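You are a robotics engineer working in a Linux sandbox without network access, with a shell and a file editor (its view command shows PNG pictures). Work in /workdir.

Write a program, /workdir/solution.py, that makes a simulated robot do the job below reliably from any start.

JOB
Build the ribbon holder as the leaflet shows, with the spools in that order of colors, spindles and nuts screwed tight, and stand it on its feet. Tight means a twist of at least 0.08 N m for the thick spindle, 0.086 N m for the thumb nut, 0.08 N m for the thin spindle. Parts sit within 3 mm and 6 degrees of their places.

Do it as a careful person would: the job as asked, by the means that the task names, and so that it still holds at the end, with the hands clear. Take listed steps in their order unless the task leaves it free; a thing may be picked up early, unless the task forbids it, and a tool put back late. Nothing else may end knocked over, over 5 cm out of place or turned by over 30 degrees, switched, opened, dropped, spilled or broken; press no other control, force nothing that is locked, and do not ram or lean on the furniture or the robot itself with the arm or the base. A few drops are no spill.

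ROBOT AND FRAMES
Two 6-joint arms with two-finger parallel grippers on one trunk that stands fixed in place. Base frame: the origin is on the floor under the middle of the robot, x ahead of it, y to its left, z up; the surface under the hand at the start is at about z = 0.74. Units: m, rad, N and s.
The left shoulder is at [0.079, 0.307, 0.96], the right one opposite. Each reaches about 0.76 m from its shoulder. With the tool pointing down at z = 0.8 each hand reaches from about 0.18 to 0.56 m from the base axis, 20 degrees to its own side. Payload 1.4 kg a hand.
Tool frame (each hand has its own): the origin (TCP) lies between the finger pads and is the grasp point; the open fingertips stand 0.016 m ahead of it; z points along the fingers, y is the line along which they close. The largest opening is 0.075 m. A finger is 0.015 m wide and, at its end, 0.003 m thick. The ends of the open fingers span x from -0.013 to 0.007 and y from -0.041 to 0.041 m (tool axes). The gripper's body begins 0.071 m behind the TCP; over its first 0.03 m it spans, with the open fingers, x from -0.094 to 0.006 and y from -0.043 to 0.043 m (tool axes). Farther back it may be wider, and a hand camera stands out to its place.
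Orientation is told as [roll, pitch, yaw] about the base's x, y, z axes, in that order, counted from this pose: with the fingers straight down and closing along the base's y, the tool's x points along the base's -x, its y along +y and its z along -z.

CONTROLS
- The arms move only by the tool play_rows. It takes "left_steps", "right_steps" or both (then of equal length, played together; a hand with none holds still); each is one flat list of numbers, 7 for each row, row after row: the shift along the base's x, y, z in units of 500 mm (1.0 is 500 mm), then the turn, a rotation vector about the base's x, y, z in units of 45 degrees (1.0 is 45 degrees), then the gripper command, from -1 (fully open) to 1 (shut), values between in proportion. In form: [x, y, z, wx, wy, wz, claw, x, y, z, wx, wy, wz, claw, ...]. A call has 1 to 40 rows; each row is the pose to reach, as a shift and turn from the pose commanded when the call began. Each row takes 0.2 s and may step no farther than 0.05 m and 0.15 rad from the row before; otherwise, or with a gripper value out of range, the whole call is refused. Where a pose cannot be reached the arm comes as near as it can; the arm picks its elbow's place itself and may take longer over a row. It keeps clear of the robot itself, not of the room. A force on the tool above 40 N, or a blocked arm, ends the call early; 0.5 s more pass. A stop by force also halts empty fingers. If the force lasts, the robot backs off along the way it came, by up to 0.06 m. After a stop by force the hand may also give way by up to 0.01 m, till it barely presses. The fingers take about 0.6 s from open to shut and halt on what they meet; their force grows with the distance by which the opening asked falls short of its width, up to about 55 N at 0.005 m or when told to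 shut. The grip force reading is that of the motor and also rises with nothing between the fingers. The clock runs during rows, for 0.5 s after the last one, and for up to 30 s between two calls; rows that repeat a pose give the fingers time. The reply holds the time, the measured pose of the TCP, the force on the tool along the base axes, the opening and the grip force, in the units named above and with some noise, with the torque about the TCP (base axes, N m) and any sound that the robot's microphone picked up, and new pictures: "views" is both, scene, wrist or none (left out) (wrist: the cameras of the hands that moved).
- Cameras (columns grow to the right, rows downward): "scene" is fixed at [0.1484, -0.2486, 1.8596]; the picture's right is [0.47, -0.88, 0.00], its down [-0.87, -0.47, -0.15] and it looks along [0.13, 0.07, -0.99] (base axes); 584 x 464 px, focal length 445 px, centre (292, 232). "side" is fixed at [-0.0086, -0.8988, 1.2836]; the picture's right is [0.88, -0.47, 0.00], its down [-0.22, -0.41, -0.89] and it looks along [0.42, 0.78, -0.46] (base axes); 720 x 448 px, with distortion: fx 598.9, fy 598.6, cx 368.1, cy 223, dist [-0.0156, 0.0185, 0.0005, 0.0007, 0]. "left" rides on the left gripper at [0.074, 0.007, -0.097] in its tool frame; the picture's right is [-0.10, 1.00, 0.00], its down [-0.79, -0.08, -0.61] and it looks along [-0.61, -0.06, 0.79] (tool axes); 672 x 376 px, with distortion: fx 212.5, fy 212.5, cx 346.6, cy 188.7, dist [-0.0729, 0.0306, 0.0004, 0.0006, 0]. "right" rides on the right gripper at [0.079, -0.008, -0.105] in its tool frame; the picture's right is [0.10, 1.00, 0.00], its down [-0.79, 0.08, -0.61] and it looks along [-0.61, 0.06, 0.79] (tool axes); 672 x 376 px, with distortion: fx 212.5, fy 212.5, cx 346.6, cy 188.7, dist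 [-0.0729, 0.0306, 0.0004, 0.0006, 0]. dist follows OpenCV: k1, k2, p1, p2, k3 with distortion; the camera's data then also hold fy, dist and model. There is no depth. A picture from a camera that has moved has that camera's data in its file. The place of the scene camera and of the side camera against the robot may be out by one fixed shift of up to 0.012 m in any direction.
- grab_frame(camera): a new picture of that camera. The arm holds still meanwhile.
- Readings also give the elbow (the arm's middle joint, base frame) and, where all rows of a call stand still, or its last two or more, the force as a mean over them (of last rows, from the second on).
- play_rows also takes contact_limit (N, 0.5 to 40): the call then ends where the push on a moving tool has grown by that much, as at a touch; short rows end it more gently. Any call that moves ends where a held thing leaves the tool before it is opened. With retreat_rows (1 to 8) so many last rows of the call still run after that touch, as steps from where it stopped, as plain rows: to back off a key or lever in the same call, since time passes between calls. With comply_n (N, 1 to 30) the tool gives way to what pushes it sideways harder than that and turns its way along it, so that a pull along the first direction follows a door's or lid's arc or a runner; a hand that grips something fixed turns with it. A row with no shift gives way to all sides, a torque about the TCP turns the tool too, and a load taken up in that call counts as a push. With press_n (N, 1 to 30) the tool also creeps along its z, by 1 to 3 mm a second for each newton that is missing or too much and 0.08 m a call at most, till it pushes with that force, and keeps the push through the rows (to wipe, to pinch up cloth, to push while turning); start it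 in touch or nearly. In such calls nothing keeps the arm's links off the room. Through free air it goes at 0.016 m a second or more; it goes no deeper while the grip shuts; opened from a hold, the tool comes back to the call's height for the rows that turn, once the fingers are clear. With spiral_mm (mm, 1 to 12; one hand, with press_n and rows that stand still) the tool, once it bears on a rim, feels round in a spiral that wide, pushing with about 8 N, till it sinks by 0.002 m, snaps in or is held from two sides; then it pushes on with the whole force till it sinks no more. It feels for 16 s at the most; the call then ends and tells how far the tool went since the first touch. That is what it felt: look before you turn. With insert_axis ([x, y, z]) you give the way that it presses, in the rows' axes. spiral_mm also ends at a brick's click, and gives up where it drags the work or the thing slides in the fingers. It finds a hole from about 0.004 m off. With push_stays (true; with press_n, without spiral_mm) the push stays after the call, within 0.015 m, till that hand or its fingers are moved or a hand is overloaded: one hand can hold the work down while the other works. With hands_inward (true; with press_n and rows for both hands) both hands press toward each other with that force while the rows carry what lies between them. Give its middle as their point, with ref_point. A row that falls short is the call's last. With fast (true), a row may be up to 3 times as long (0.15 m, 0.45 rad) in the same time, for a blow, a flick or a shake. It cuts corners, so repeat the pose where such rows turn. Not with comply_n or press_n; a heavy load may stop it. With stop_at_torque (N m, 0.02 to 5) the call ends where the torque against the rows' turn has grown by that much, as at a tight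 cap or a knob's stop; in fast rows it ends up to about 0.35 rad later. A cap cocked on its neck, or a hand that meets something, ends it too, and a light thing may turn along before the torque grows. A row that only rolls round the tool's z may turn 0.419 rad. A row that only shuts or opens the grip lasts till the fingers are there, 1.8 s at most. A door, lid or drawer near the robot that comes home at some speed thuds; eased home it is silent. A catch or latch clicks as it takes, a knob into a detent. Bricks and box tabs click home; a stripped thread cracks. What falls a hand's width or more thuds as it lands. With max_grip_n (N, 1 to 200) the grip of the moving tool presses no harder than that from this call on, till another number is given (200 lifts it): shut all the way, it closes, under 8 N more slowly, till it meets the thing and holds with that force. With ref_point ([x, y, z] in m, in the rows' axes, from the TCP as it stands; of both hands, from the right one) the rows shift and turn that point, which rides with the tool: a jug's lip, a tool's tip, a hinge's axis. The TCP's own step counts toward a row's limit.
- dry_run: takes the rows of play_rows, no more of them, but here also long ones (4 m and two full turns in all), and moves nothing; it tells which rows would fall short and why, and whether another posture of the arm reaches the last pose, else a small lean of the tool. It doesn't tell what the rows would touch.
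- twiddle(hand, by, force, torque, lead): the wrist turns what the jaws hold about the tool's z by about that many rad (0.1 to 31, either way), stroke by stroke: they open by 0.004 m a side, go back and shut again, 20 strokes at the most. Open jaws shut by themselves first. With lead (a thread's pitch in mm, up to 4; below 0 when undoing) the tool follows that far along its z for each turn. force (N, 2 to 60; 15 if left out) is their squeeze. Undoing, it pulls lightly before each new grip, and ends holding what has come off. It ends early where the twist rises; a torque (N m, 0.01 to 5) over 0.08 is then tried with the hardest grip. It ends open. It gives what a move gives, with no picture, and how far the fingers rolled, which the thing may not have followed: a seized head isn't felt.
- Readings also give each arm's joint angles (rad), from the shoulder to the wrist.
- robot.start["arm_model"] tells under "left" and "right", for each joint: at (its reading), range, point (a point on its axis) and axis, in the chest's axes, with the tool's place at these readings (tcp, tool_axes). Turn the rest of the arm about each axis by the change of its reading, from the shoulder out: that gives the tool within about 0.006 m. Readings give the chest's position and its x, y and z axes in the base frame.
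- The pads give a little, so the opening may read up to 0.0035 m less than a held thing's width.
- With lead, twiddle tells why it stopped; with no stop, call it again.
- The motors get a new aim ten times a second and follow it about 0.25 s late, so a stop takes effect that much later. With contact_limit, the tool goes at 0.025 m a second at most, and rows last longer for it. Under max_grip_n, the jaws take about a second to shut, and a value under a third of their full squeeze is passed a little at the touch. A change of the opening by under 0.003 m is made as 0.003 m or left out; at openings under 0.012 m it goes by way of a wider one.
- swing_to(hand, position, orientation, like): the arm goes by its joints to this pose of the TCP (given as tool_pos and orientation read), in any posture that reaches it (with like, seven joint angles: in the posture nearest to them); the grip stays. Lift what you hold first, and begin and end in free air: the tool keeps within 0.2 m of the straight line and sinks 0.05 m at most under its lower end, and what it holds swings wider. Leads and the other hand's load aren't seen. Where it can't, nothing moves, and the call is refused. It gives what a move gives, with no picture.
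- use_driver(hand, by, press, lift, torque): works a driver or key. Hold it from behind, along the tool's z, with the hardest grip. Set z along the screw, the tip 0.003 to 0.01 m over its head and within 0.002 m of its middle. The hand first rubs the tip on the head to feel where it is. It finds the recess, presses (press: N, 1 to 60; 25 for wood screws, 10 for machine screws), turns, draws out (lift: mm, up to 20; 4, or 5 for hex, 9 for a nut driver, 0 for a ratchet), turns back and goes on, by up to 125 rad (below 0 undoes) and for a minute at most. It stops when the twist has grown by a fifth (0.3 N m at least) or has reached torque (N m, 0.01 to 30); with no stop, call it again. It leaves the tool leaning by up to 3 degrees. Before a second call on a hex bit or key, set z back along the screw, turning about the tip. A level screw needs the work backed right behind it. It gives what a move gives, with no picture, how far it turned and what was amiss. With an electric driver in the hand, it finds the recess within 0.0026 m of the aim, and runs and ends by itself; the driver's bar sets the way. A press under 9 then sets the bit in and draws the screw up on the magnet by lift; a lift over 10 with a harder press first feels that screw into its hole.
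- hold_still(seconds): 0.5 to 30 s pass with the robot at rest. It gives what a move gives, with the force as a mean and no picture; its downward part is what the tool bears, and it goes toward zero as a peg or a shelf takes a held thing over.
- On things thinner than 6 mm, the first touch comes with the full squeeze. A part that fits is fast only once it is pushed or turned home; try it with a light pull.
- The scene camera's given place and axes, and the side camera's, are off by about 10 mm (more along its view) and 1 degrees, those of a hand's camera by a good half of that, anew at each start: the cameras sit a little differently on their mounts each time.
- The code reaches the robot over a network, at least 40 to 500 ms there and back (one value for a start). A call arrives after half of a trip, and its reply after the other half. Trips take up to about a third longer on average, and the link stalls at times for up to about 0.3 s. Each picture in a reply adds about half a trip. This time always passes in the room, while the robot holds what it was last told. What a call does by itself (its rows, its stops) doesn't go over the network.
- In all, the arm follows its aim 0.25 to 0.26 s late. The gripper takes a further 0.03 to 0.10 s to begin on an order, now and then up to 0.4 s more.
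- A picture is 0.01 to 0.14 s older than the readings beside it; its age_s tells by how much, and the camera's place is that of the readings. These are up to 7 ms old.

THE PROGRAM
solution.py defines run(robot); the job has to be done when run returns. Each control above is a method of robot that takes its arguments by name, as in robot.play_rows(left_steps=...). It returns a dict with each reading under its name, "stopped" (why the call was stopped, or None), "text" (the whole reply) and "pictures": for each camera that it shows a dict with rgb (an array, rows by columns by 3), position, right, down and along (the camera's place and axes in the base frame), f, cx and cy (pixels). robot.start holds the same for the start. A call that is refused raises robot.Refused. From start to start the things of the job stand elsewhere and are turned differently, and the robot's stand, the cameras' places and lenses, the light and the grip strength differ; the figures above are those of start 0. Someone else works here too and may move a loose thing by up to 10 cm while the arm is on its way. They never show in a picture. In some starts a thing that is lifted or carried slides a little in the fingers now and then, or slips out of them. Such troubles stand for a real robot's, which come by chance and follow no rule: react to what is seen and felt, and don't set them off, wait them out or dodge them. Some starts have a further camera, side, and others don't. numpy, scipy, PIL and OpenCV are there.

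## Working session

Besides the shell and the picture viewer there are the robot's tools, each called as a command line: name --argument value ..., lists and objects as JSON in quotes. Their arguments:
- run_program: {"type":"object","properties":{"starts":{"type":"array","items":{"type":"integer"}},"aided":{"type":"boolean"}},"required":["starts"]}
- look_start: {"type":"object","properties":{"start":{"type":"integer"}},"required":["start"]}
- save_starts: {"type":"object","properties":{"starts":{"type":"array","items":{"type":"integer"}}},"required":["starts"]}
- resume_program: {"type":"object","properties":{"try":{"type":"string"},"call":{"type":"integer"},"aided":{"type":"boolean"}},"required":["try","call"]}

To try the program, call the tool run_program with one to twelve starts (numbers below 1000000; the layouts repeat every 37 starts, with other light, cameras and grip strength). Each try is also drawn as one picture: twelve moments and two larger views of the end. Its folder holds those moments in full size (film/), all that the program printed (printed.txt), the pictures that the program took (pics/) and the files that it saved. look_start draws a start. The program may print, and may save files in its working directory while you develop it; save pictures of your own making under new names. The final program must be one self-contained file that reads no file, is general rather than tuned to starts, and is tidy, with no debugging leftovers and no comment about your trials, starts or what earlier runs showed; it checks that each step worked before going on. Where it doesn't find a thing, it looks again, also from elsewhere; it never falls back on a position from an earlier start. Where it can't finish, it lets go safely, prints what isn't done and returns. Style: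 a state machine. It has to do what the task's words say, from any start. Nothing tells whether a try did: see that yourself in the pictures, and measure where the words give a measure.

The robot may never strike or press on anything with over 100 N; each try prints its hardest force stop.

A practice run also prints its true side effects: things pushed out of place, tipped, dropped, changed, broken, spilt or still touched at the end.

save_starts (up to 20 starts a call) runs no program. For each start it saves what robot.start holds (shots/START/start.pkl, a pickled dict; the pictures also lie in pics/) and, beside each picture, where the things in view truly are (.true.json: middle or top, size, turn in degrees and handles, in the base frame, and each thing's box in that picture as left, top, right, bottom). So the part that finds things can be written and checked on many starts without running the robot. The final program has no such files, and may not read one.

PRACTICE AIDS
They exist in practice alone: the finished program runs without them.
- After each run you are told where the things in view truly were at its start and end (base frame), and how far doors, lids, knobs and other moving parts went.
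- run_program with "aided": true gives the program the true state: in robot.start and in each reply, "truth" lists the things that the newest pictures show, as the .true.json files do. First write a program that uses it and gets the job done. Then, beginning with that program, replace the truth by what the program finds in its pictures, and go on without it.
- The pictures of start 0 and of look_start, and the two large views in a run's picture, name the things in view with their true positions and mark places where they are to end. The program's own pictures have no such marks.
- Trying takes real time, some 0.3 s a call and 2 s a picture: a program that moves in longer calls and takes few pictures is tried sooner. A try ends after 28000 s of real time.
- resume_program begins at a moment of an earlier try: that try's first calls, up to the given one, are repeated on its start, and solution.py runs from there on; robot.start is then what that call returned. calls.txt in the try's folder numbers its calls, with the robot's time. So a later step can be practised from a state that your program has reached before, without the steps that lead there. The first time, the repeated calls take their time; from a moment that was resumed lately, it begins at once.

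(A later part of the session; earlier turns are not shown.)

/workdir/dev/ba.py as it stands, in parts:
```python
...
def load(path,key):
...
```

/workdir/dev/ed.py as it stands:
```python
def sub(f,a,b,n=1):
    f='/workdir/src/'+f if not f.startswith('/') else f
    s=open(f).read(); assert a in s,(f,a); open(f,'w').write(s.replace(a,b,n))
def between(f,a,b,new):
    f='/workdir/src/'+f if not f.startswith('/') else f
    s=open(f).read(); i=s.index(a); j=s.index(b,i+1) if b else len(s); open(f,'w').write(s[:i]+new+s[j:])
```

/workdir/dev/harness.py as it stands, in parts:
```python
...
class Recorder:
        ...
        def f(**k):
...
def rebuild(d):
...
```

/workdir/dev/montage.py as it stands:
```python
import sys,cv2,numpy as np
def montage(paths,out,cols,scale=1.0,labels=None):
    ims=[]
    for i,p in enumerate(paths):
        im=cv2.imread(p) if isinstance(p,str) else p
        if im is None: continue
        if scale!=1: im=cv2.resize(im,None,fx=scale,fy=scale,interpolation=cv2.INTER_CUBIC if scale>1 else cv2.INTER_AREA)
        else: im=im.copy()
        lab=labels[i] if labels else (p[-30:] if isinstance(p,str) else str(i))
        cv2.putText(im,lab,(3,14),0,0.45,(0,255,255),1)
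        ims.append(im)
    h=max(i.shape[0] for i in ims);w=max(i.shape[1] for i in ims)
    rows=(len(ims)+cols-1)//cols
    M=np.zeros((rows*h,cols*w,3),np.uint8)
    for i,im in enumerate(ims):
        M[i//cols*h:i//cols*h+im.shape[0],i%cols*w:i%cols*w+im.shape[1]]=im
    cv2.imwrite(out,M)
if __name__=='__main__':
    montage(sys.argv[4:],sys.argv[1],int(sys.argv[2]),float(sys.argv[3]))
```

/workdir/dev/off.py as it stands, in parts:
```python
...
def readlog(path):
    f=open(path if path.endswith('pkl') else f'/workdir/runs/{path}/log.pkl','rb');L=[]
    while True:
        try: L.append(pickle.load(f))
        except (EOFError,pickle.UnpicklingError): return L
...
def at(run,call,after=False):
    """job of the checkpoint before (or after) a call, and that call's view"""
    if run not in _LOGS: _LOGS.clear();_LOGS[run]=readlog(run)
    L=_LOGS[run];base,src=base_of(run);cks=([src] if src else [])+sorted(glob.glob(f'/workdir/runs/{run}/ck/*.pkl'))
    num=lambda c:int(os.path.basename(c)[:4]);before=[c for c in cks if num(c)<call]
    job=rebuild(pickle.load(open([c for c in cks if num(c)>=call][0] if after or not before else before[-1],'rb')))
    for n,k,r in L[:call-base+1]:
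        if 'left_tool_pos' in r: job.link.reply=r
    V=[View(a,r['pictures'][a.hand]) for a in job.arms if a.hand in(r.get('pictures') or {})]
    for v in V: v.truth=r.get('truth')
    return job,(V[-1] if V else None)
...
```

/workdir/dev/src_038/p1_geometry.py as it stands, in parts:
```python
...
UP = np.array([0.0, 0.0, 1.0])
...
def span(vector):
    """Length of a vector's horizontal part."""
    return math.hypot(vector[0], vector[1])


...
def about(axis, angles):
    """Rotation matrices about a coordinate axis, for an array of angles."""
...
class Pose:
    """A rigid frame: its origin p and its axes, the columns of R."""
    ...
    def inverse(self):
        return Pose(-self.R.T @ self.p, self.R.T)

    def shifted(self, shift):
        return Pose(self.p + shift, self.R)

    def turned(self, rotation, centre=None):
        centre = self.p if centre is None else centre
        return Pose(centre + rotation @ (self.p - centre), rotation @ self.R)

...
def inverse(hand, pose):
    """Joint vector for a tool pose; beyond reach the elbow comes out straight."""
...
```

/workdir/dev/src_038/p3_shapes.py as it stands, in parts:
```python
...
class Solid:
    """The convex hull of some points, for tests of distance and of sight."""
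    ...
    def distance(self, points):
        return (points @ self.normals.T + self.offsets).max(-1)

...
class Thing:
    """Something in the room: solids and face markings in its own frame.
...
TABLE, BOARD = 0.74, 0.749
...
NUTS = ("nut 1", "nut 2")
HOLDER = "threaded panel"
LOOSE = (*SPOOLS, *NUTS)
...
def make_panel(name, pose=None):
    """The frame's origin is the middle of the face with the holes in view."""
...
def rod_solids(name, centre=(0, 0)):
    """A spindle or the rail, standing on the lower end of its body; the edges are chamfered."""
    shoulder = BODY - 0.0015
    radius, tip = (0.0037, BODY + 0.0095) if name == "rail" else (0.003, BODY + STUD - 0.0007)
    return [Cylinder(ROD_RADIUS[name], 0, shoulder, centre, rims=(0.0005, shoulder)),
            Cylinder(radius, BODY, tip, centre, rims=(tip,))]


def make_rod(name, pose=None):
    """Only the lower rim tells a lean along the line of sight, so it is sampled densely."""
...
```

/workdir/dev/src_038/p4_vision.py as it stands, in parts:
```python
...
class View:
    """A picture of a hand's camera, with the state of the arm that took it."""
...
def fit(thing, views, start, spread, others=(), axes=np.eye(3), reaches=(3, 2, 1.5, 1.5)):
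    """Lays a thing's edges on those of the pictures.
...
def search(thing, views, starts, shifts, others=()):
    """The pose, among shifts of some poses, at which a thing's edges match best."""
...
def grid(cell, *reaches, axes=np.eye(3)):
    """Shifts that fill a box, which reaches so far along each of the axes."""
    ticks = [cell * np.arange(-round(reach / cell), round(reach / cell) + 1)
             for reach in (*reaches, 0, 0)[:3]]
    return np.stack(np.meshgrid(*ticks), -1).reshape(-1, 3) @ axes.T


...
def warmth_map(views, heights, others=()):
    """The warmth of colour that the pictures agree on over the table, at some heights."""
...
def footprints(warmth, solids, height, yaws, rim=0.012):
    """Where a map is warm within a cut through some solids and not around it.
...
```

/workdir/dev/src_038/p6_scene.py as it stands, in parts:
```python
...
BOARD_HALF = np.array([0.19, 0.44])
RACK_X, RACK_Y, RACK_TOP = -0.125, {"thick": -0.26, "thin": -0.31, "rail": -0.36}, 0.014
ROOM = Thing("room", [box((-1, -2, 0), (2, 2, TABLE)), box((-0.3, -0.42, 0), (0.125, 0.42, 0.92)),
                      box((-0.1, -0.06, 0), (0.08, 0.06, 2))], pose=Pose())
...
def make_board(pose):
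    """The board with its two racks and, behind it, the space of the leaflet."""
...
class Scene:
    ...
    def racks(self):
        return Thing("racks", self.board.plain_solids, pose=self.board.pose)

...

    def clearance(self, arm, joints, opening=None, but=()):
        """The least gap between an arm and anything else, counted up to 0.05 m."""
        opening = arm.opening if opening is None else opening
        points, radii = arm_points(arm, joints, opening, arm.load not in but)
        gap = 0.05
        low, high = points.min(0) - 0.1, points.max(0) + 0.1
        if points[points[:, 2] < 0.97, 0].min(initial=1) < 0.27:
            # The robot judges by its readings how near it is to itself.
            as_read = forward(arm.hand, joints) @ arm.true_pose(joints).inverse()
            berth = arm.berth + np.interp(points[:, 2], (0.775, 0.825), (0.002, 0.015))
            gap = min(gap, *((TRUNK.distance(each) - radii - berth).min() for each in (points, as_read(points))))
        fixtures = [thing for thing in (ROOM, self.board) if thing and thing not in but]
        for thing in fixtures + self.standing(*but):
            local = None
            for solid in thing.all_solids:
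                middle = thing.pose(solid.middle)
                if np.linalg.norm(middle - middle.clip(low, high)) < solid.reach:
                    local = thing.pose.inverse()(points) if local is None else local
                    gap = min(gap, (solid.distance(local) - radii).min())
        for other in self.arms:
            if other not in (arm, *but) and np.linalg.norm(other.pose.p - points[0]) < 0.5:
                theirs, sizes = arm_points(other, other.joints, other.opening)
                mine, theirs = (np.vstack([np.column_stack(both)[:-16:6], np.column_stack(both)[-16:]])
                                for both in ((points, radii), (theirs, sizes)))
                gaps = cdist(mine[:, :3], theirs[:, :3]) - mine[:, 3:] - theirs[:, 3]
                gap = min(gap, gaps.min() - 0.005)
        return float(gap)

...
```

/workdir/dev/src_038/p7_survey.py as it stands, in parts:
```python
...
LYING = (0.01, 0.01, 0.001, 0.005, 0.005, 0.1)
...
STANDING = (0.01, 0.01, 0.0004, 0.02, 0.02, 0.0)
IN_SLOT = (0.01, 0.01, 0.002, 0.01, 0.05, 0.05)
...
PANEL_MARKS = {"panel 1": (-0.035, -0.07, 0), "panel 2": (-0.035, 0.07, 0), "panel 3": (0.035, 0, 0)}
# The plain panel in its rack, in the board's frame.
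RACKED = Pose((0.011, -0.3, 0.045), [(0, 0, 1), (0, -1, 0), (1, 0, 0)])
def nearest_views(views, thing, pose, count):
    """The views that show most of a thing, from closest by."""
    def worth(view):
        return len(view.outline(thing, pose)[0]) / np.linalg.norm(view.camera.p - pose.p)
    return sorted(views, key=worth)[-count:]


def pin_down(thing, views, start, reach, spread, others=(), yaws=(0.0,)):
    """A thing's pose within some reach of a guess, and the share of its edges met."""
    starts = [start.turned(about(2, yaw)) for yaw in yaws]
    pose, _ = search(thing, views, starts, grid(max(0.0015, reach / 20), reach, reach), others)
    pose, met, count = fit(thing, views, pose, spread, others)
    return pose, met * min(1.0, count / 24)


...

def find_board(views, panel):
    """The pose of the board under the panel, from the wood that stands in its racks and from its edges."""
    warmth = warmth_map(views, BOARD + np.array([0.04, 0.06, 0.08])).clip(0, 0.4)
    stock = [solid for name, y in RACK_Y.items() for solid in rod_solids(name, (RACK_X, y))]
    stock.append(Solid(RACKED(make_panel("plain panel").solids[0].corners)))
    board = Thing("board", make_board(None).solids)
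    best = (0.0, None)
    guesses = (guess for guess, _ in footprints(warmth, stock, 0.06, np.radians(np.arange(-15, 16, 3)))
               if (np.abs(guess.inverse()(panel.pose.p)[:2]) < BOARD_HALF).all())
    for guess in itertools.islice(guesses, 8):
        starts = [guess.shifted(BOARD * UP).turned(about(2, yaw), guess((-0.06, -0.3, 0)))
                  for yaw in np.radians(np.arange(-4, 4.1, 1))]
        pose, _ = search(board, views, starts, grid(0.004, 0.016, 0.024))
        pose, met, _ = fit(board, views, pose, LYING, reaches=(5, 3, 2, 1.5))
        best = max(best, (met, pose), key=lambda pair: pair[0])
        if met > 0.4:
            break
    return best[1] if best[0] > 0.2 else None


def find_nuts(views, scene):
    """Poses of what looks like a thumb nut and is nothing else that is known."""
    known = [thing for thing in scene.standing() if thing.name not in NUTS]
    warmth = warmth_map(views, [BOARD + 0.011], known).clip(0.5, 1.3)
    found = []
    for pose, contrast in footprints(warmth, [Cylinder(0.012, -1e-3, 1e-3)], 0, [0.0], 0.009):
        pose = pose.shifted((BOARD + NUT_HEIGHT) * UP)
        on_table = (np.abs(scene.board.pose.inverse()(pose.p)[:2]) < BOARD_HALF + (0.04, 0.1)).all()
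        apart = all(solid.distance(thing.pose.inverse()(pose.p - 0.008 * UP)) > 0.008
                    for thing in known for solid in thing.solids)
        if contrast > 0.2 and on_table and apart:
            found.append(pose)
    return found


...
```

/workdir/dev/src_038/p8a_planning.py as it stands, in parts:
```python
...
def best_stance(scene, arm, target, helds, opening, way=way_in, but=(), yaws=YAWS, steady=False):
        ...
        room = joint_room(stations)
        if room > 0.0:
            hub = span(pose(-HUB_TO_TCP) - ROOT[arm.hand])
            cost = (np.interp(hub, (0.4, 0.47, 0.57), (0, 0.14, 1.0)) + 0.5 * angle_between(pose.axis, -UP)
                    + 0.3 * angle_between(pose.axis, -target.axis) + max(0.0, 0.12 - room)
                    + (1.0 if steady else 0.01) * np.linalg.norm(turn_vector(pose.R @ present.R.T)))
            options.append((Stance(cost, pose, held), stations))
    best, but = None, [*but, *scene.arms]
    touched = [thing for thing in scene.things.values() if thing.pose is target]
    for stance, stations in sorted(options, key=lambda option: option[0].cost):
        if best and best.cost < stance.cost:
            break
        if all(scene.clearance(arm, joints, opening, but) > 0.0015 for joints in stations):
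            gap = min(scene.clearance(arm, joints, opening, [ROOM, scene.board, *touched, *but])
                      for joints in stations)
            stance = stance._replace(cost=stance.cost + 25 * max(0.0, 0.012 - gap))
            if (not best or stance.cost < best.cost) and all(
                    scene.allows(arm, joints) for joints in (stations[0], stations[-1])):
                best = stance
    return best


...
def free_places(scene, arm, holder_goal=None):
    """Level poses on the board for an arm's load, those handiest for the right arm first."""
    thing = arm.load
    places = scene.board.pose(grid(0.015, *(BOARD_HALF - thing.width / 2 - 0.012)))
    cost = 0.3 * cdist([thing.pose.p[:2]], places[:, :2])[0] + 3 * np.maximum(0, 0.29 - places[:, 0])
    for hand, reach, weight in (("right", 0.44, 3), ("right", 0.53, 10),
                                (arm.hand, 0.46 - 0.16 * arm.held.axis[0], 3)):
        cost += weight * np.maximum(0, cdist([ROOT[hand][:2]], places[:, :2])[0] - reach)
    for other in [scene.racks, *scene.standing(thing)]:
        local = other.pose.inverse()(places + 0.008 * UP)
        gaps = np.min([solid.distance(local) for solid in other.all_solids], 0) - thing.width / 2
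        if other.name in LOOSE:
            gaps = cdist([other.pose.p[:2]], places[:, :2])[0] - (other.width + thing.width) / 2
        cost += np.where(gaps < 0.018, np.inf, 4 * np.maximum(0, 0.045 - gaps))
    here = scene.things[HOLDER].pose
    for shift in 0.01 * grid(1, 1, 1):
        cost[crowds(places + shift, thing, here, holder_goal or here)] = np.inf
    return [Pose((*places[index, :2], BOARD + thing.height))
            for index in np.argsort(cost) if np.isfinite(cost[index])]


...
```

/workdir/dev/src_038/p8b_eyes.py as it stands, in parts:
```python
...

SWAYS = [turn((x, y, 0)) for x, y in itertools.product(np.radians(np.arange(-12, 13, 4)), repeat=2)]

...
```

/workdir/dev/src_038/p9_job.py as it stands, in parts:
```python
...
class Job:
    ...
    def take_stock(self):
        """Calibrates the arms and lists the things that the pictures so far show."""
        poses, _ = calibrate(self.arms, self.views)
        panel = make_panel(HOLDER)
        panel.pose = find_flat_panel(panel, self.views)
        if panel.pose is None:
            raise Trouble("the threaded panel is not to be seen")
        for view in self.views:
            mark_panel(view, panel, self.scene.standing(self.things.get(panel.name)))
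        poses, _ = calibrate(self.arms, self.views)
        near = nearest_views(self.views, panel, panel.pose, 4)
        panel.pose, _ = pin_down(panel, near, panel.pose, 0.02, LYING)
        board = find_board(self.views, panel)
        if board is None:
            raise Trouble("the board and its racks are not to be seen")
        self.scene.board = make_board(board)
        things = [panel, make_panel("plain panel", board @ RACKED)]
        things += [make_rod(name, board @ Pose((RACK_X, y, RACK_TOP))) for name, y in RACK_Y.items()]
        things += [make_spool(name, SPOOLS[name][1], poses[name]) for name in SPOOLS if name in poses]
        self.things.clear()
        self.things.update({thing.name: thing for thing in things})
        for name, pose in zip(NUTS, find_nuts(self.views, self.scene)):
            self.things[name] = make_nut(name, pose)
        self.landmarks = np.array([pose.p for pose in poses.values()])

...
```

```bash
cd /workdir/dev; sed -n '/^class Thing/,/^def /p' ../src/p3_shapes.py; sed -n '/^def rod_solids/,/^def nut_head/p' ../src/p3_shapes.py;  sed -n '/^def make_rod/,/^def /p' ../src/p3_shapes.py; cat > t2.py <<'EOF'
from off import *
import off
for run in sys.argv[1:]:
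    L=readlog(run); cks=sorted(glob.glob(f'/workdir/runs/{run}/ck/*'))
    T=[t for t in L[0][2]['truth'] if 'threaded' in t['name']][0]
    for ck in cks[:2]:
        d=pickle.load(open(ck,'rb'));job=rebuild(d);views=[]
        for n,k,r in L[1:d['n']+1]:
            if 'left_tool_pos' in r: job.link.reply=r
            for a in job.arms:
                if a.hand in (r.get('pictures') or {}): views.append(View(a,r['pictures'][a.hand]))
        panel=job.holder;t0=time.time()
        warmth = warmth_map(views, BOARD + np.array([0.04, 0.06, 0.08])).clip(0, 0.4)
        stock = [solid for name, y in RACK_Y.items() for solid in rod_solids(name, (RACK_X, y))]
        stock.append(Solid(RACKED(make_panel("plain panel").solids[0].corners)))
        board = Thing("board", make_board(None).solids);out=[]
        G=[g for g,_ in footprints(warmth, stock, 0.06, np.radians(np.arange(-15, 16, 3))) if (np.abs(g.inverse()(panel.pose.p)[:2]) < BOARD_HALF).all()]
        for guess in G[:4]:
            starts = [guess.shifted(BOARD * UP).turned(about(2, yaw), guess((-0.06, -0.3, 0))) for yaw in np.radians(np.arange(-4, 4.1, 1))]
            pose, s = search(board, views, starts, grid(0.004, 0.016, 0.024))
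            pose, met, n = fit(board, views, pose, LYING, reaches=(5, 3, 2, 1.5))
            th=[make_panel("plain panel", pose @ RACKED)]+[make_rod(name, pose @ Pose((RACK_X, y, RACK_TOP))) for name, y in RACK_Y.items()]
            ms=[]
            for t in th:
                p,m=pin_down(t,nearest_views(views,t,t.pose,3),t.pose,0.008,STANDING if t.name in RACK_Y else IN_SLOT,[o for o in th if o is not t]);ms.append('%.2f(%d)'%(m,1000*span(p.p-t.pose.p)))
            out.append('%s %.2f %s'%(np.round(pose.inverse()(panel.pose.p)[:2]*1000).astype(int),met,' '.join(ms)))
        print(run,len(views),' | '.join(out),flush=True)
    L=None
EOF
(timeout 570 python3 t2.py 038_start28 037_start19 038_start20 038_start21 038_start23 038_start24 > /tmp/o1 2>&1 & timeout 570 python3 t2.py 038_start26 038_start29 038_start30 038_start31 038_start35 038_start81 > /tmp/o2 2>&1; wait); cat /tmp/o1 /tmp/o2
```

```text
class Thing:
    """Something in the room: solids and face markings in its own frame.

    A part also has the `width` at which it is gripped, and a round one the
    level `tips` down to which the fingers reach along its side.
    """

    def __init__(self, name, solids, marks=(), pose=None):
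        self.name, self.solids, self.pose = name, list(solids), pose
        self.marks = np.vstack([np.zeros((0, 7)), *marks])
        self.plain_solids = []

    @property
    def all_solids(self):
        return self.solids + self.plain_solids

    @property
    def bottom(self):
        """The lowest point of the thing's axis, in its own frame."""
        return UP * min(solid.corners[:, 2].min() for solid in self.all_solids)

    def edges(self, eye):
        """Edge samples that the thing itself doesn't hide from an eye in its frame."""
        edges = np.vstack([self.marks] + [solid.edges(eye) for solid in self.solids])
        for solid in self.solids:
            edges = edges[~solid.hides(eye, edges[:, :3], -0.0005)]
        for solid in self.plain_solids:
            edges = edges[~solid.hides(eye, edges[:, :3], 0.0015)]
        return edges


TABLE, BOARD = 0.74, 0.749
PANEL, BODY, STUD = 0.012, 0.104, 0.024
HOLE = {"thick": (0.008, -0.04), "thin": (0.008, 0.04), "rail": (-0.03, 0.0)}
ROD_RADIUS = {"thick": 0.011, "thin": 0.007, "rail": 0.007}
ROD_FOOT = {"thick": (0.005, 0.01), "thin": (0.003, 0.01), "rail": (0.004, 0.0105)}
NUT_RADIUS, NUT_HEIGHT, NUT_HEAD = 0.014, 0.016, 0.0105
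# Radii of the bore, the inner and outer edge of the coloured ring and the rim; height.
BROAD, NARROW = (0.012, 0.0164, 0.0248, 0.028, 0.033), (0.008, 0.0124, 0.0218, 0.025, 0.02)
# Each ribbon's colour as a share of the spool's white, and its spool's size.
SPOOLS = {
    "pink": ((1.01, 0.73, 0.89), NARROW), "orange": ((0.94, 0.56, 0.29), NARROW),
    "teal": ((0.28, 0.66, 0.71), NARROW), "blue": ((0.29, 0.43, 0.76), NARROW),
    "purple": ((0.49, 0.36, 0.68), NARROW), "red": ((0.75, 0.29, 0.29), BROAD),
    "yellow": ((1.0, 0.9, 0.37), BROAD), "green": ((0.34, 0.58, 0.39), BROAD),
}
NUTS = ("nut 1", "nut 2")
HOLDER = "threaded panel"
LOOSE = (*SPOOLS, *NUTS)


def make_spool(name, size, pose=None):
def rod_solids(name, centre=(0, 0)):
    """A spindle or the rail, standing on the lower end of its body; the edges are chamfered."""
    shoulder = BODY - 0.0015
    radius, tip = (0.0037, BODY + 0.0095) if name == "rail" else (0.003, BODY + STUD - 0.0007)
    return [Cylinder(ROD_RADIUS[name], 0, shoulder, centre, rims=(0.0005, shoulder)),
            Cylinder(radius, BODY, tip, centre, rims=(tip,))]


def make_rod(name, pose=None):
    """Only the lower rim tells a lean along the line of sight, so it is sampled densely."""
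    radius, length = ROD_FOOT[name]
    rod = Thing(name, rod_solids(name), [circle(ROD_RADIUS[name], 0.0005, count=40)], pose)
    rod.plain_solids.append(Cylinder(radius, -length, -0.002))
    rod.width, rod.tips = 2 * ROD_RADIUS[name], BODY - 0.02
    return rod


# A finger's corners, with y counted outward from its inner face.
FINGER = np.array([(0.007, 0, 0.016), (0.007, 0.003, 0.016), (-0.013, 0, 0.016),
                   (-0.013, 0.003, 0.016), (0.006, 0, -0.071), (0.006, 0.018, -0.06),
                   (-0.09, 0, -0.06), (-0.09, 0.018, -0.06), (-0.09, 0, -0.071)])
FINGERS = {side: Solid(FINGER * (1, side, 1)) for side in (-1, 1)}
PALM = box((-0.094, -0.045, -0.101), (0.006, 0.045, -0.069))
TRUNK = box((-0.3, -0.43, 0), (0.167, 0.43, 0.866))


def hand_skin(opening):
    """Points spread over the fingers and the palm, in the tool's frame."""
    fingers = [finger.skin(0.008) + (0, side * opening / 2, 0) for side, finger in FINGERS.items()]
    return np.vstack([*fingers, PALM.skin(0.014)])
def make_rod(name, pose=None):
    """Only the lower rim tells a lean along the line of sight, so it is sampled densely."""
    radius, length = ROD_FOOT[name]
    rod = Thing(name, rod_solids(name), [circle(ROD_RADIUS[name], 0.0005, count=40)], pose)
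    rod.plain_solids.append(Cylinder(radius, -length, -0.002))
    rod.width, rod.tips = 2 * ROD_RADIUS[name], BODY - 0.02
    return rod


# A finger's corners, with y counted outward from its inner face.
FINGER = np.array([(0.007, 0, 0.016), (0.007, 0.003, 0.016), (-0.013, 0, 0.016),
                   (-0.013, 0.003, 0.016), (0.006, 0, -0.071), (0.006, 0.018, -0.06),
                   (-0.09, 0, -0.06), (-0.09, 0.018, -0.06), (-0.09, 0, -0.071)])
FINGERS = {side: Solid(FINGER * (1, side, 1)) for side in (-1, 1)}
PALM = box((-0.094, -0.045, -0.101), (0.006, 0.045, -0.069))
TRUNK = box((-0.3, -0.43, 0), (0.167, 0.43, 0.866))


def hand_skin(opening):
038_start28 14 [-17   2] 0.69 0.79(4) 0.86(3) 0.76(3) 0.78(2) | [13 -1] 0.14 0.36(7) 0.32(9) 0.38(8) 0.36(1) | [  27 -276] 0.33 0.24(7) 0.22(12) 0.13(10) 0.08(4) | [48 86] 0.11 0.21(9) 0.31(11) 0.05(4) 0.02(13)
038_start28 32 [129   0] 0.18 0.29(1) 0.27(8) 0.23(3) 0.20(11) | [-4 -6] 0.14 0.23(10) 0.29(2) 0.16(8) 0.24(12) | [13  4] 0.13 0.32(4) 0.38(6) 0.39(7) 0.37(3) | [62 85] 0.10 0.25(7) 0.18(6) 0.03(2) 0.18(5)
037_start19 14 [-16   0] 0.66 0.59(1) 0.79(0) 0.83(0) 0.78(0) | [25 -6] 0.13 0.34(12) 0.33(11) 0.31(5) 0.25(9) | [  28 -360] 0.09 0.23(8) 0.29(11) 0.15(8) 0.11(8) | [39 50] 0.09 0.18(5) 0.39(6) 0.23(9) 0.13(8)
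037_start19 32 [139  -5] 0.12 0.27(12) 0.13(8) 0.18(11) 0.19(7) | [63  0] 0.10 0.16(8) 0.43(8) 0.39(8) 0.20(12) | [-14   1] 0.66 0.64(0) 0.85(0) 0.84(0) 0.72(0) | [-14 -45] 0.55 0.26(1) 0.18(4) 0.53(5) 0.78(4)
038_start20 14 [-17   4] 0.50 0.69(5) 0.48(4) 0.44(3) 0.73(6) | [-17  52] 0.43 0.36(9) 0.28(6) 0.68(4) 0.14(5) | [  40 -281] 0.32 0.13(9) 0.24(7) 0.11(9) 0.18(10) | [-17 -55] 0.45 0.40(9) 0.06(9) 0.30(8) 0.49(7)
038_start20 32 [-16  -1] 0.56 0.75(2) 0.73(0) 0.82(2) 0.85(1) | [-16  46] 0.46 0.45(6) 0.38(8) 0.81(4) 0.16(9) | [106  -1] 0.13 0.26(9) 0.34(6) 0.28(6) 0.24(5) | [22 74] 0.10 0.21(9) 0.29(11) 0.23(7) 0.15(8)
038_start21 14 [-16   1] 0.54 0.61(1) 0.65(4) 0.64(4) 0.57(4) | [  60 -272] 0.29 0.45(10) 0.11(7) 0.13(11) 0.15(1) | [-4  9] 0.16 0.26(11) 0.33(9) 0.36(10) 0.17(6) | [44 79] 0.11 0.20(1) 0.40(2) 0.16(4) 0.08(7)
038_start21 32 [-15   1] 0.62 0.76(1) 0.84(0) 0.88(0) 0.87(1) | [13 10] 0.14 0.30(8) 0.25(9) 0.23(5) 0.25(11) | [136  -2] 0.15 0.24(5) 0.25(7) 0.12(8) 0.13(2) | [  59 -347] 0.25 0.11(6) 0.12(2) 0.05(7) 0.25(1)
038_start23 14 [-15   2] 0.59 0.64(5) 0.61(3) 0.60(3) 0.60(4) | [  50 -334] 0.27 0.37(11) 0.22(7) 0.23(8) 0.18(9) | [64 -4] 0.11 0.21(9) 0.43(9) 0.61(16) 0.11(13) | [72  5] 0.12 0.23(9) 0.14(2) 0.08(12) 0.16(11)
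038_start23 32 [-15   1] 0.58 0.62(4) 0.66(2) 0.77(3) 0.68(3) | [141  -3] 0.12 0.23(3) 0.21(9) 0.12(6) 0.20(11) | [65 30] 0.10 0.20(4) 0.35(3) 0.28(9) 0.07(5) | [  50 -331] 0.26 0.28(7) 0.06(6) 0.09(6) 0.19(10)
038_start24 14 [-16   0] 0.60 0.85(5) 0.83(2) 0.51(5) 0.63(1) | [-16  18] 0.48 0.51(14) 0.37(8) 0.34(8) 0.23(3) | [-16 -35] 0.47 0.52(2) 0.21(11) 0.30(6) 0.32(7) | [-13  64] 0.21 0.30(6) 0.37(1) 0.14(3) 0.13(6)
038_start24 32 [-15   0] 0.57 0.76(1) 0.69(0) 0.71(0) 0.71(0) | [-15  23] 0.46 0.47(8) 0.38(7) 0.19(9) 0.29(9) | [-15 -42] 0.46 0.22(7) 0.09(9) 0.37(2) 0.74(7) | [-15  62] 0.19 0.24(8) 0.33(4) 0.28(9) 0.12(2)
038_start26 14 [-17   2] 0.49 0.60(4) 0.59(2) 0.65(4) 0.79(5) | [  53 -352] 0.32 0.33(7) 0.07(6) 0.17(10) 0.32(8) | [39 18] 0.12 0.21(6) 0.38(8) 0.46(14) 0.16(9) | [50 68] 0.12 0.15(4) 0.26(6) 0.14(9) 0.11(13)
038_start26 32 [-15  -2] 0.56 0.64(0) 0.75(1) 0.82(1) 0.86(1) | [-1  3] 0.14 0.41(5) 0.30(7) 0.25(7) 0.33(7) | [55 75] 0.11 0.23(8) 0.36(12) 0.09(11) 0.14(14) | [126  -2] 0.14 0.26(11) 0.20(7) 0.15(9) 0.24(6)
038_start29 14 [-17   0] 0.61 0.55(3) 0.71(1) 0.71(0) 0.56(3) | [  61 -277] 0.31 0.21(13) 0.26(6) 0.26(9) 0.18(9) | [41  6] 0.12 0.34(10) 0.36(10) 0.30(9) 0.26(14) | [68 55] 0.10 0.18(7) 0.34(8) 0.28(2) 0.13(4)
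038_start29 32 [-16  -2] 0.46 0.71(1) 0.79(1) 0.80(1) 0.87(0) | [44 14] 0.12 0.25(9) 0.27(9) 0.76(9) 0.19(8) | [53 33] 0.11 0.24(9) 0.33(3) 0.31(1) 0.07(9) | [140  -1] 0.14 0.33(9) 0.15(10) 0.19(7) 0.10(8)
038_start30 14 [-17  -1] 0.55 0.64(1) 0.61(1) 0.47(1) 0.61(3) | [36 34] 0.12 0.16(13) 0.36(4) 0.30(8) 0.14(11) | [  57 -317] 0.33 0.46(6) 0.10(8) 0.09(2) 0.16(8) | [-19 -62] 0.17 0.21(9) 0.08(12) 0.24(9) 0.29(3)
038_start30 32 [-15   1] 0.58 0.57(4) 0.78(1) 0.86(2) 0.80(2) | [45 35] 0.12 0.26(6) 0.24(7) 0.73(10) 0.07(4) | [90 16] 0.13 0.26(4) 0.10(4) 0.08(6) 0.25(10) | [  33 -266] 0.09 0.07(9) 0.14(6) 0.11(8) 0.16(7)
038_start31 14 [-15   1] 0.46 0.47(4) 0.73(4) 0.61(5) 0.55(5) | [-6 10] 0.17 0.28(10) 0.28(4) 0.36(6) 0.36(8) | [-33  -3] 0.21 0.54(10) 0.26(12) 0.24(9) 0.28(6) | [  61 -341] 0.26 0.36(5) 0.16(9) 0.21(8) 0.34(9)
038_start31 32 [-15   1] 0.52 0.69(3) 0.65(2) 0.58(1) 0.74(1) | [-10   8] 0.17 0.26(9) 0.25(5) 0.27(6) 0.36(11) | [  61 -324] 0.24 0.12(6) 0.11(8) 0.09(9) 0.21(3) | [-15 -52] 0.41 0.30(3) 0.08(6) 0.39(3) 0.58(1)
038_start35 14 [-14   0] 0.54 0.65(1) 0.67(0) 0.73(1) 0.73(1) | [  49 -299] 0.32 0.37(3) 0.17(4) 0.22(4) 0.13(8) | [25 -3] 0.17 0.24(5) 0.34(12) 0.37(13) 0.34(5) | [28 64] 0.15 0.15(12) 0.22(7) 0.19(7) 0.18(7)
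038_start35 32 [111   3] 0.17 0.33(8) 0.18(8) 0.26(0) 0.17(8) | [-15   2] 0.53 0.65(2) 0.75(2) 0.77(2) 0.85(2) | [  48 -337] 0.25 0.17(5) 0.12(9) 0.10(7) 0.14(7) | [82 46] 0.10 0.29(10) 0.37(2) 0.33(6) 0.17(9)
038_start81 14 [-17   2] 0.63 0.68(1) 0.84(1) 0.70(2) 0.76(2) | [-17  48] 0.50 0.56(7) 0.39(9) 0.71(5) 0.17(8) | [  29 -292] 0.19 0.25(15) 0.17(10) 0.10(6) 0.10(8) | [-17 -24] 0.50 0.52(7) 0.26(7) 0.37(9) 0.23(10)
038_start81 32 [-16  -1] 0.58 0.63(6) 0.55(1) 0.69(3) 0.73(4) | [-4 49] 0.13 0.33(1) 0.37(8) 0.30(1) 0.12(8) | [-16  -7] 0.55 0.65(11) 0.55(7) 0.67(8) 0.74(9) | [28 52] 0.11 0.19(10) 0.24(12) 0.26(8) 0.14(9)
```

```bash
cd /workdir/dev; cat > e1.py <<'EOF'
from ed import *
between('p7_survey.py','def find_board','def find_nuts','''def racked_things(board):
    """The parts that stand in the racks, for some pose of the board."""
    return [make_panel("plain panel", board @ RACKED)] + [
        make_rod(name, board @ Pose((RACK_X, y, RACK_TOP))) for name, y in RACK_Y.items()]


def racks_shown(views, board):
    """How well some pictures bear out the parts in the racks, for some pose of the board."""
    things, shares = racked_things(board), []
    for thing in things:
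        pose, met = pin_down(thing, nearest_views(views, thing, thing.pose, 3), thing.pose, 0.008,
                             STANDING if thing.name in RACK_Y else IN_SLOT, set(things) - {thing})
        shares.append(met - 20 * span(pose.p - thing.pose.p))
    return np.mean(shares)


def find_board(views, panel):
    """The pose of the board under the panel, from its edges and from the wood in its racks."""
    warmth = warmth_map(views, BOARD + np.array([0.04, 0.06, 0.08])).clip(0, 0.4)
    stock = [Solid(thing.pose(solid.corners)) for thing in racked_things(Pose()) for solid in thing.solids]
    guesses = [Pose(panel.pose.p * (1, 1, 0), about(2, panel.pose.yaw))]
    guesses += [guess for guess, _ in footprints(warmth, stock, 0.06, np.radians(np.arange(-15, 16, 3)))
                if (np.abs(guess.inverse()(panel.pose.p)[:2]) < BOARD_HALF).all()]
    board, best = Thing("board", make_board(None).solids), (0.0, None)
    for guess in guesses[:9]:
        starts = [guess.shifted(BOARD * UP).turned(about(2, yaw), guess((-0.06, -0.3, 0)))
                  for yaw in np.radians(np.arange(-4, 4.1, 1))]
        pose, _ = search(board, views, starts, grid(0.004, 0.024, 0.024))
        pose, met, _ = fit(board, views, pose, LYING, reaches=(5, 3, 2, 1.5))
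        best = max(best, (min(met + 0.2, racks_shown(views, pose)), pose), key=lambda pair: pair[0])
        if best[0] > 0.55:
            break
    return best[1] if best[0] > 0.4 else None


''')
sub('p9_job.py','''        things = [panel, make_panel("plain panel", board @ RACKED)]
        things += [make_rod(name, board @ Pose((RACK_X, y, RACK_TOP))) for name, y in RACK_Y.items()]
''','''        things = [panel, *racked_things(board)]
''')
sub('p6_scene.py','''    def clearance(self, arm, joints, opening=None, but=()):
        """The least gap between an arm and anything else, counted up to 0.05 m."""''','''    def clearance(self, arm, joints, opening=None, but=(), wary=True):
        """The least gap between an arm and anything else, counted up to 0.05 m.

        A rod in its rack topples at a touch, so a `wary` arm counts it as thicker.
        """''')
sub('p6_scene.py','''                    gap = min(gap, (solid.distance(local) - radii).min())
''','''                    gap = min(gap, (solid.distance(local) - radii).min() - 0.01 * (wary and thing.name in RACK_Y))
''')
sub('p8a_planning.py','''    touched = [thing for thing in scene.things.values() if thing.pose is target]
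''','''    touched = [thing for thing in scene.things.values() if thing.pose is target]
    wary = not any(thing.name in RACK_Y for thing in touched)
''')
sub('p8a_planning.py','scene.clearance(arm, joints, opening, but) > 0.0015','scene.clearance(arm, joints, opening, but, wary) > 0.0015')
sub('p8a_planning.py','[ROOM, scene.board, *touched, *but])','[ROOM, scene.board, *touched, *but], wary)')
sub('p8a_planning.py','''        cost += np.where(gaps < 0.018, np.inf, 4 * np.maximum(0, 0.045 - gaps))
''','''        wanted = 0.075 if other.name in RACK_Y else 0.045
        cost += np.where(gaps < 0.018, np.inf, 4 * np.maximum(0, wanted - gaps))
''')
sub('p8b_eyes.py','np.arange(-12, 13, 4)','np.arange(-24, 25, 4)')
EOF
python3 e1.py; grep -n "nut 2" ../runs/038_start24/notes.txt | cut -c1-170 | head -30; echo; grep -n "nut 2\|nut 1" ../runs/038_start78/notes.txt | cut -c1-190 | grep -v "===" | head -50
```

```text
17:  [150] locate r nut 2 True [ 202.7 -179.5  754. ] yaw 3.8 tilt [-7.4 89.4] 0.44/61 0.23/43 0.53/47 TRUE [ 197 -185  754] y92.0 t90
373:=== call 759 time 1944.8 cpu 114 NEXT place_holder ['nut 2']
374:=== call 759 time 1944.8 cpu 114 NEXT take_part ['nut 2']
375:  [765] locate r nut 2 True [ 203.9 -179.2  753.7] yaw 0.9 tilt [-2.9 87. ] 0.20/45 0.37/43 0.38/47 TRUE [ 197 -185  754] y92.0 t90
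376:  [769] locate r nut 2 True [ 202.9 -179.1  753.8] yaw -0.1 tilt [-5.  89.6] 0.39/61 0.42/43 0.28/47 TRUE [ 197 -185  754] y92.0 t90
377:  [773] locate r nut 2 True [ 203.3 -179.6  754. ] yaw 1.5 tilt [-5.5 87.8] 0.31/49 0.31/42 0.42/48 TRUE [ 197 -185  754] y92.0 t90
378:  [777] locate r nut 2 True [ 203.7 -179.9  753.9] yaw 1.1 tilt [-3.2 88.4] 0.32/44 0.36/42 0.34/47 TRUE [ 197 -185  754] y92.0 t90
379:  [781] locate r nut 2 True [ 202.7 -180.   754.1] yaw -178.3 tilt [  4.1 -89. ] 0.25/51 0.28/43 0.40/47 TRUE [ 197 -185  754] y92.0 t90
380:!!! [781] TROUBLE take_part ['nut 2'] the right hand can't get at the nut 2
381:=== call 781 time 2045.7 cpu 188 NEXT recover ['nut 2']
382:=== call 783 time 2050.6 cpu 188 NEXT place_holder ['nut 2']
383:=== call 783 time 2050.6 cpu 188 NEXT take_part ['nut 2']
384:  [788] locate r nut 2 True [ 203.7 -179.3  754. ] yaw 1.3 tilt [-4.  86.3] 0.29/42 0.42/43 0.38/47 TRUE [ 197 -185  754] y92.0 t90
385:  [792] locate r nut 2 True [ 203.2 -179.3  753.6] yaw 3.1 tilt [-5.5 89.5] 0.29/42 0.39/44 0.31/48 TRUE [ 197 -185  754] y92.0 t90
386:  [796] locate r nut 2 True [ 203.2 -179.6  754.2] yaw 1.8 tilt [-4.9 88.9] 0.23/44 0.36/42 0.45/47 TRUE [ 197 -185  754] y92.0 t90
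387:  [800] locate r nut 2 True [ 203.5 -179.9  754. ] yaw 1.9 tilt [-4.9 87.6] 0.25/44 0.43/42 0.42/48 TRUE [ 197 -185  754] y92.0 t90
388:  [804] locate r nut 2 True [ 203.2 -180.   753.9] yaw 1.6 tilt [-5.5 88.5] 0.26/42 0.29/42 0.34/47 TRUE [ 197 -185  754] y92.0 t90
389:!!! [804] TROUBLE take_part ['nut 2'] the right hand can't get at the nut 2
390:=== call 804 time 2143.7 cpu 258 NEXT recover ['nut 2']
391:=== call 806 time 2148.7 cpu 258 NEXT place_holder ['nut 2']
392:=== call 806 time 2148.7 cpu 258 NEXT take_part ['nut 2']
393:  [811] locate r nut 2 True [ 203.9 -179.8  754. ] yaw 0.4 tilt [-2.  86.5] 0.24/62 0.31/42 0.36/47 TRUE [ 197 -185  754] y92.0 t90
394:  [815] locate r nut 2 True [ 202.7 -179.3  754. ] yaw -180.0 tilt [  7.2 -89.5] 0.29/49 0.30/43 0.40/48 TRUE [ 197 -185  754] y92.0 t90
395:  [819] locate r nut 2 True [ 203.5 -179.   754. ] yaw 1.8 tilt [-4.  87.1] 0.31/55 0.33/43 0.31/48 TRUE [ 197 -185  754] y92.0 t90
396:  [823] locate r nut 2 True [ 203.  -180.   754.6] yaw 1.5 tilt [-3.7 89.6] 0.29/49 0.40/43 0.42/48 TRUE [ 197 -185  754] y92.0 t90
397:  [827] locate r nut 2 True [ 203.8 -179.5  753.6] yaw 1.4 tilt [-4.3 86. ] 0.35/49 0.38/42 0.40/48 TRUE [ 197 -185  754] y92.0 t90
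398:!!! [827] TROUBLE take_part ['nut 2'] the right hand can't get at the nut 2
399:=== call 827 time 2235.6 cpu 323 NEXT recover ['nut 2']
400:=== call 829 time 2240.7 cpu 323 NEXT place_holder ['nut 2']
401:=== call 829 time 2240.7 cpu 323 NEXT take_part ['nut 2']

320:  [616] locate r nut 1 True [296.7 105.5 764.6] yaw -0.0 tilt [ 0. -0.] 0.90/59 TRUE [294 103 757] y-17.0 t0
321:  [619] grip r nut 1 t 1650.5 [294.7 106.2 767.2] yaw 134.9 tilt [-0.3  0.1] roll 100.6 aim-p [0.2 0.6 1. ] open 26.9 F [-2.4 -2.3  0.3] Mz -0.02
324:!!! [621] TROUBLE start_thread ['nut 1'] the right arm was stopped: stopped in row 5 (right hand): the held thing left the tool; the commanded pose is now the measured one
332:  [635] height nut 1 None 0.18/60
333:!!! [635] TROUBLE check_part ['nut 1'] the nut 1 is not at its place
336:  [639] locate r nut 1 True [295.3 103.1 764.9] yaw -0.0 tilt [ 0. -0.] 0.90/59 TRUE [293 100 757] y-19.0 t0
337:  [642] grip r nut 1 t 1714.2 [293.1 105.1 767.1] yaw 135.1 tilt [-0.2 -0.1] roll 100.6 aim-p [ 0.2 -0.   1.1] open 26.9 F [0.7 0.6 0.3] Mz 0.05
339:  [646] gauge nut 1 [-2.8  0.2  2. ] axis [-0.0026  0.0012 -1.    ] 0.95/39 0.95/39
349:  [659] grip r nut 1 t 1766.1 [364.4 -74.2 901.4] yaw -27.8 tilt [-0.9  0.9] roll -108.4 aim-p [-1.4  0.9 -2.5] open 26.5 F [1.1 0.5 0.9] Mz -0.04
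353:  [665] grip r nut 1 t 1782.4 [366.2 -71.9 902.6] yaw -28.1 tilt [-0.8  1.1] roll -108.3 aim-p [-0.1 -0.5 -3. ] open 26.9 F [0.1 0.3 0.1] Mz -0.02
357:  [671] grip r nut 1 t 1797.8 [367.1 -69.6 902.2] yaw -28.0 tilt [-0.5  0.9] roll -108.2 aim-p [ 0.8 -0.2 -2.5] open 26.2 F [2.9 1.1 0.3] Mz -0.01
361:  [677] grip r nut 1 t 1813.7 [371.7 -68.3 902.6] yaw -28.2 tilt [-0.7  0.8] roll -108.2 aim-p [-1.4  0.6 -2.9] open 26.9 F [1.1 0.9 1.3] Mz -0.05
365:  [683] grip r nut 1 t 1829.2 [370.6 -66.7 901.8] yaw -28.2 tilt [-0.4  1.1] roll -108.1 aim-p [-0.4 -1.  -2.2] open 26.5 F [1.3 0.4 0. ] Mz -0.04
369:  [689] grip r nut 1 t 1845.6 [372.7 -64.  901.3] yaw -27.9 tilt [-0.6  1.1] roll -108.2 aim-p [ 0.9 -0.1 -1.8] open 26.9 F [2.1 0.6 0.6] Mz -0.05
373:  [695] grip r nut 1 t 1861.1 [376.6 -61.3 902.2] yaw -27.8 tilt [-0.8  0.7] roll -108.2 aim-p [-1.4  0.3 -2.7] open 26.5 F [0.4 0.7 0.7] Mz -0.02
377:  [701] grip r nut 1 t 1876.9 [380.  -58.9 900.7] yaw -27.9 tilt [-0.7  1. ] roll -108.4 aim-p [-1.6 -0.6 -1.7] open 26.9 F [1.7 2.4 0.3] Mz -0.01
381:  [707] grip r nut 1 t 1892.7 [381.  -57.3 899.6] yaw -28.0 tilt [-0.9  1.5] roll -108.3 aim-p [ 0.7 -0.2 -0.8] open 26.7 F [1.9 1.3 0.4] Mz 0.04
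386:  [713] grip r nut 1 t 1905.7 [383.6 -58.8 895.7] yaw -26.7 tilt [-1.   1.6] roll -110.1 aim-p [-1.8  1.3  3.1] open 26.7 F [2.  2.3 0.9] Mz -0.02
393:  [721] height nut 1 1.0 0.89/56
396:  [725] locate r nut 2 True [ 236.5 -158.1  755.7] yaw 150.8 tilt [ -3.2 -39.9] 0.60/43 0.60/43 0.47/47 TRUE [ 235 -161  751] y107.0 t38
397:!!! [725] TROUBLE take_part ['nut 2'] the right hand can't get at the nut 2
401:  [729] locate r nut 2 True [ 235.6 -158.8  756.9] yaw 179.9 tilt [ -2.1 -39.1] 0.31/61 0.34/61 0.65/46 TRUE [ 235 -161  751] y107.0 t38
403:!!! [731] TROUBLE take_part ['nut 2'] the fingers missed the nut 2
407:  [735] locate r nut 2 True [ 251.8 -148.5  753.8] yaw 2.7 tilt [-8.6 87.8] 0.17/60 0.19/62 0.22/46 TRUE [376 -59 885] y167.0 t0
408:!!! [735] TROUBLE take_part ['nut 2'] the right hand can't get at the nut 2
412:  [740] locate r nut 2 False [ 251.8 -148.5  753.8] yaw 2.7 tilt [-8.6 87.8] 0.12/42 0.24/42 0.09/46 TRUE [376 -59 885] y167.0 t0
413:  [749] locate l nut 2 False [ 251.8 -148.5  753.8] yaw 2.7 tilt [-8.6 87.8] 0.26/43 0.14/42 0.19/47 TRUE [376 -59 885] y167.0 t0
414:  [753] locate r nut 2 True [ 258.9 -142.5  753.9] yaw 3.2 tilt [-9.2 87.9] 0.26/61 0.23/43 0.31/48 TRUE [376 -59 885] y167.0 t0
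415:  [755] locate r nut 2 False [ 258.9 -142.5  753.9] yaw 3.2 tilt [-9.2 87.9] 0.21/42 0.14/42 0.30/46 TRUE [376 -59 885] y167.0 t0
416:  [760] locate l nut 2 True [ 250.9 -138.3  753.9] yaw -178.2 tilt [  5.5 -85.8] 0.17/42 0.47/19 0.21/48 TRUE [376 -59 885] y167.0 t0
417:  [764] locate r nut 2 False [ 250.9 -138.3  753.9] yaw -178.2 tilt [  5.5 -85.8] 0.19/43 0.21/42 0.24/46 TRUE [376 -59 885] y167.0 t0
418:  [772] locate l nut 2 True [ 263.3 -120.3  754. ] yaw -154.2 tilt [ 31.3 -77.4] 0.19/42 0.17/42 0.17/47 TRUE [376 -59 885] y167.0 t0
419:  [776] locate r nut 2 True [ 257.  -110.9  762.9] yaw 1.6 tilt [-5.2 86.8] 0.17/42 0.16/43 0.36/47 TRUE [376 -59 885] y167.0 t0
420:  [778] locate r nut 2 True [256.  -99.4 753.9] yaw 2.3 tilt [-6.8 85. ] 0.24/42 0.36/42 0.31/48 TRUE [376 -59 885] y167.0 t0
421:!!! [778] TROUBLE take_part ['nut 2'] the right hand can't get at the nut 2
425:  [788] locate l nut 2 False [256.  -99.4 753.9] yaw 2.3 tilt [-6.8 85. ] 0.00/0 0.00/0 0.00/0 TRUE [376 -59 885] y167.0 t0
426:  [792] locate r nut 2 False [256.  -99.4 753.9] yaw 2.3 tilt [-6.8 85. ] 0.13/31 0.17/42 0.26/43 TRUE [376 -59 885] y167.0 t0
427:  [794] locate r nut 2 True [243.4 -86.6 753.9] yaw 1.6 tilt [-4.5 78.2] 0.29/62 0.28/68 0.52/44 TRUE [376 -59 885] y167.0 t0
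428:  [802] locate r nut 2 False [243.4 -86.6 753.9] yaw 1.6 tilt [-4.5 78.2] 0.15/40 0.12/34 0.15/46 TRUE [376 -59 885] y167.0 t0
429:  [804] locate r nut 2 True [240.9 -73.5 762.8] yaw 1.9 tilt [-5.1 77.9] 0.20/60 0.24/49 0.33/30 TRUE [376 -59 885] y167.0 t0
430:  [808] locate r nut 2 False [240.9 -73.5 762.8] yaw 1.9 tilt [-5.1 77.9] 0.02/56 0.09/44 0.21/43 TRUE [376 -59 885] y167.0 t0
431:  [810] locate r nut 2 True [241.1 -81.7 762.9] yaw 1.7 tilt [-4.6 78. ] 0.16/50 0.33/48 0.48/27 TRUE [376 -59 885] y167.0 t0
432:  [815] locate r nut 2 False [241.1 -81.7 762.9] yaw 1.7 tilt [-4.6 78. ] 0.05/40 0.05/44 0.10/48 TRUE [376 -59 885] y167.0 t0
433:  [817] locate r nut 2 True [241.8 -84.7 762.8] yaw 1.5 tilt [-3.9 78. ] 0.17/52 0.26/62 0.34/29 TRUE [376 -59 885] y167.0 t0
434:  [824] locate r nut 2 False [241.8 -84.7 762.8] yaw 1.5 tilt [-3.9 78. ] 0.07/40 0.09/43 0.25/48 TRUE [376 -59 885] y167.0 t0
435:  [826] locate r nut 2 True [241.5 -83.4 762.8] yaw 1.9 tilt [-5.4 77.4] 0.28/60 0.25/69 0.40/30 TRUE [376 -59 885] y167.0 t0
436:!!! [826] TROUBLE take_part ['nut 2'] the right hand can't get at the nut 2
440:  [833] locate r nut 2 False [241.5 -83.4 762.8] yaw 1.9 tilt [-5.4 77.4] 0.05/56 0.12/41 0.12/40 TRUE [376 -59 885] y167.0 t0
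441:  [835] locate r nut 2 True [241.7 -86.6 762.8] yaw 1.7 tilt [-4.7 77.9] 0.25/60 0.18/61 0.43/30 TRUE [376 -59 885] y167.0 t0
442:  [842] locate r nut 2 False [241.7 -86.6 762.8] yaw 1.7 tilt [-4.7 77.9] 0.16/44 0.13/39 0.19/48 TRUE [376 -59 885] y167.0 t0
```

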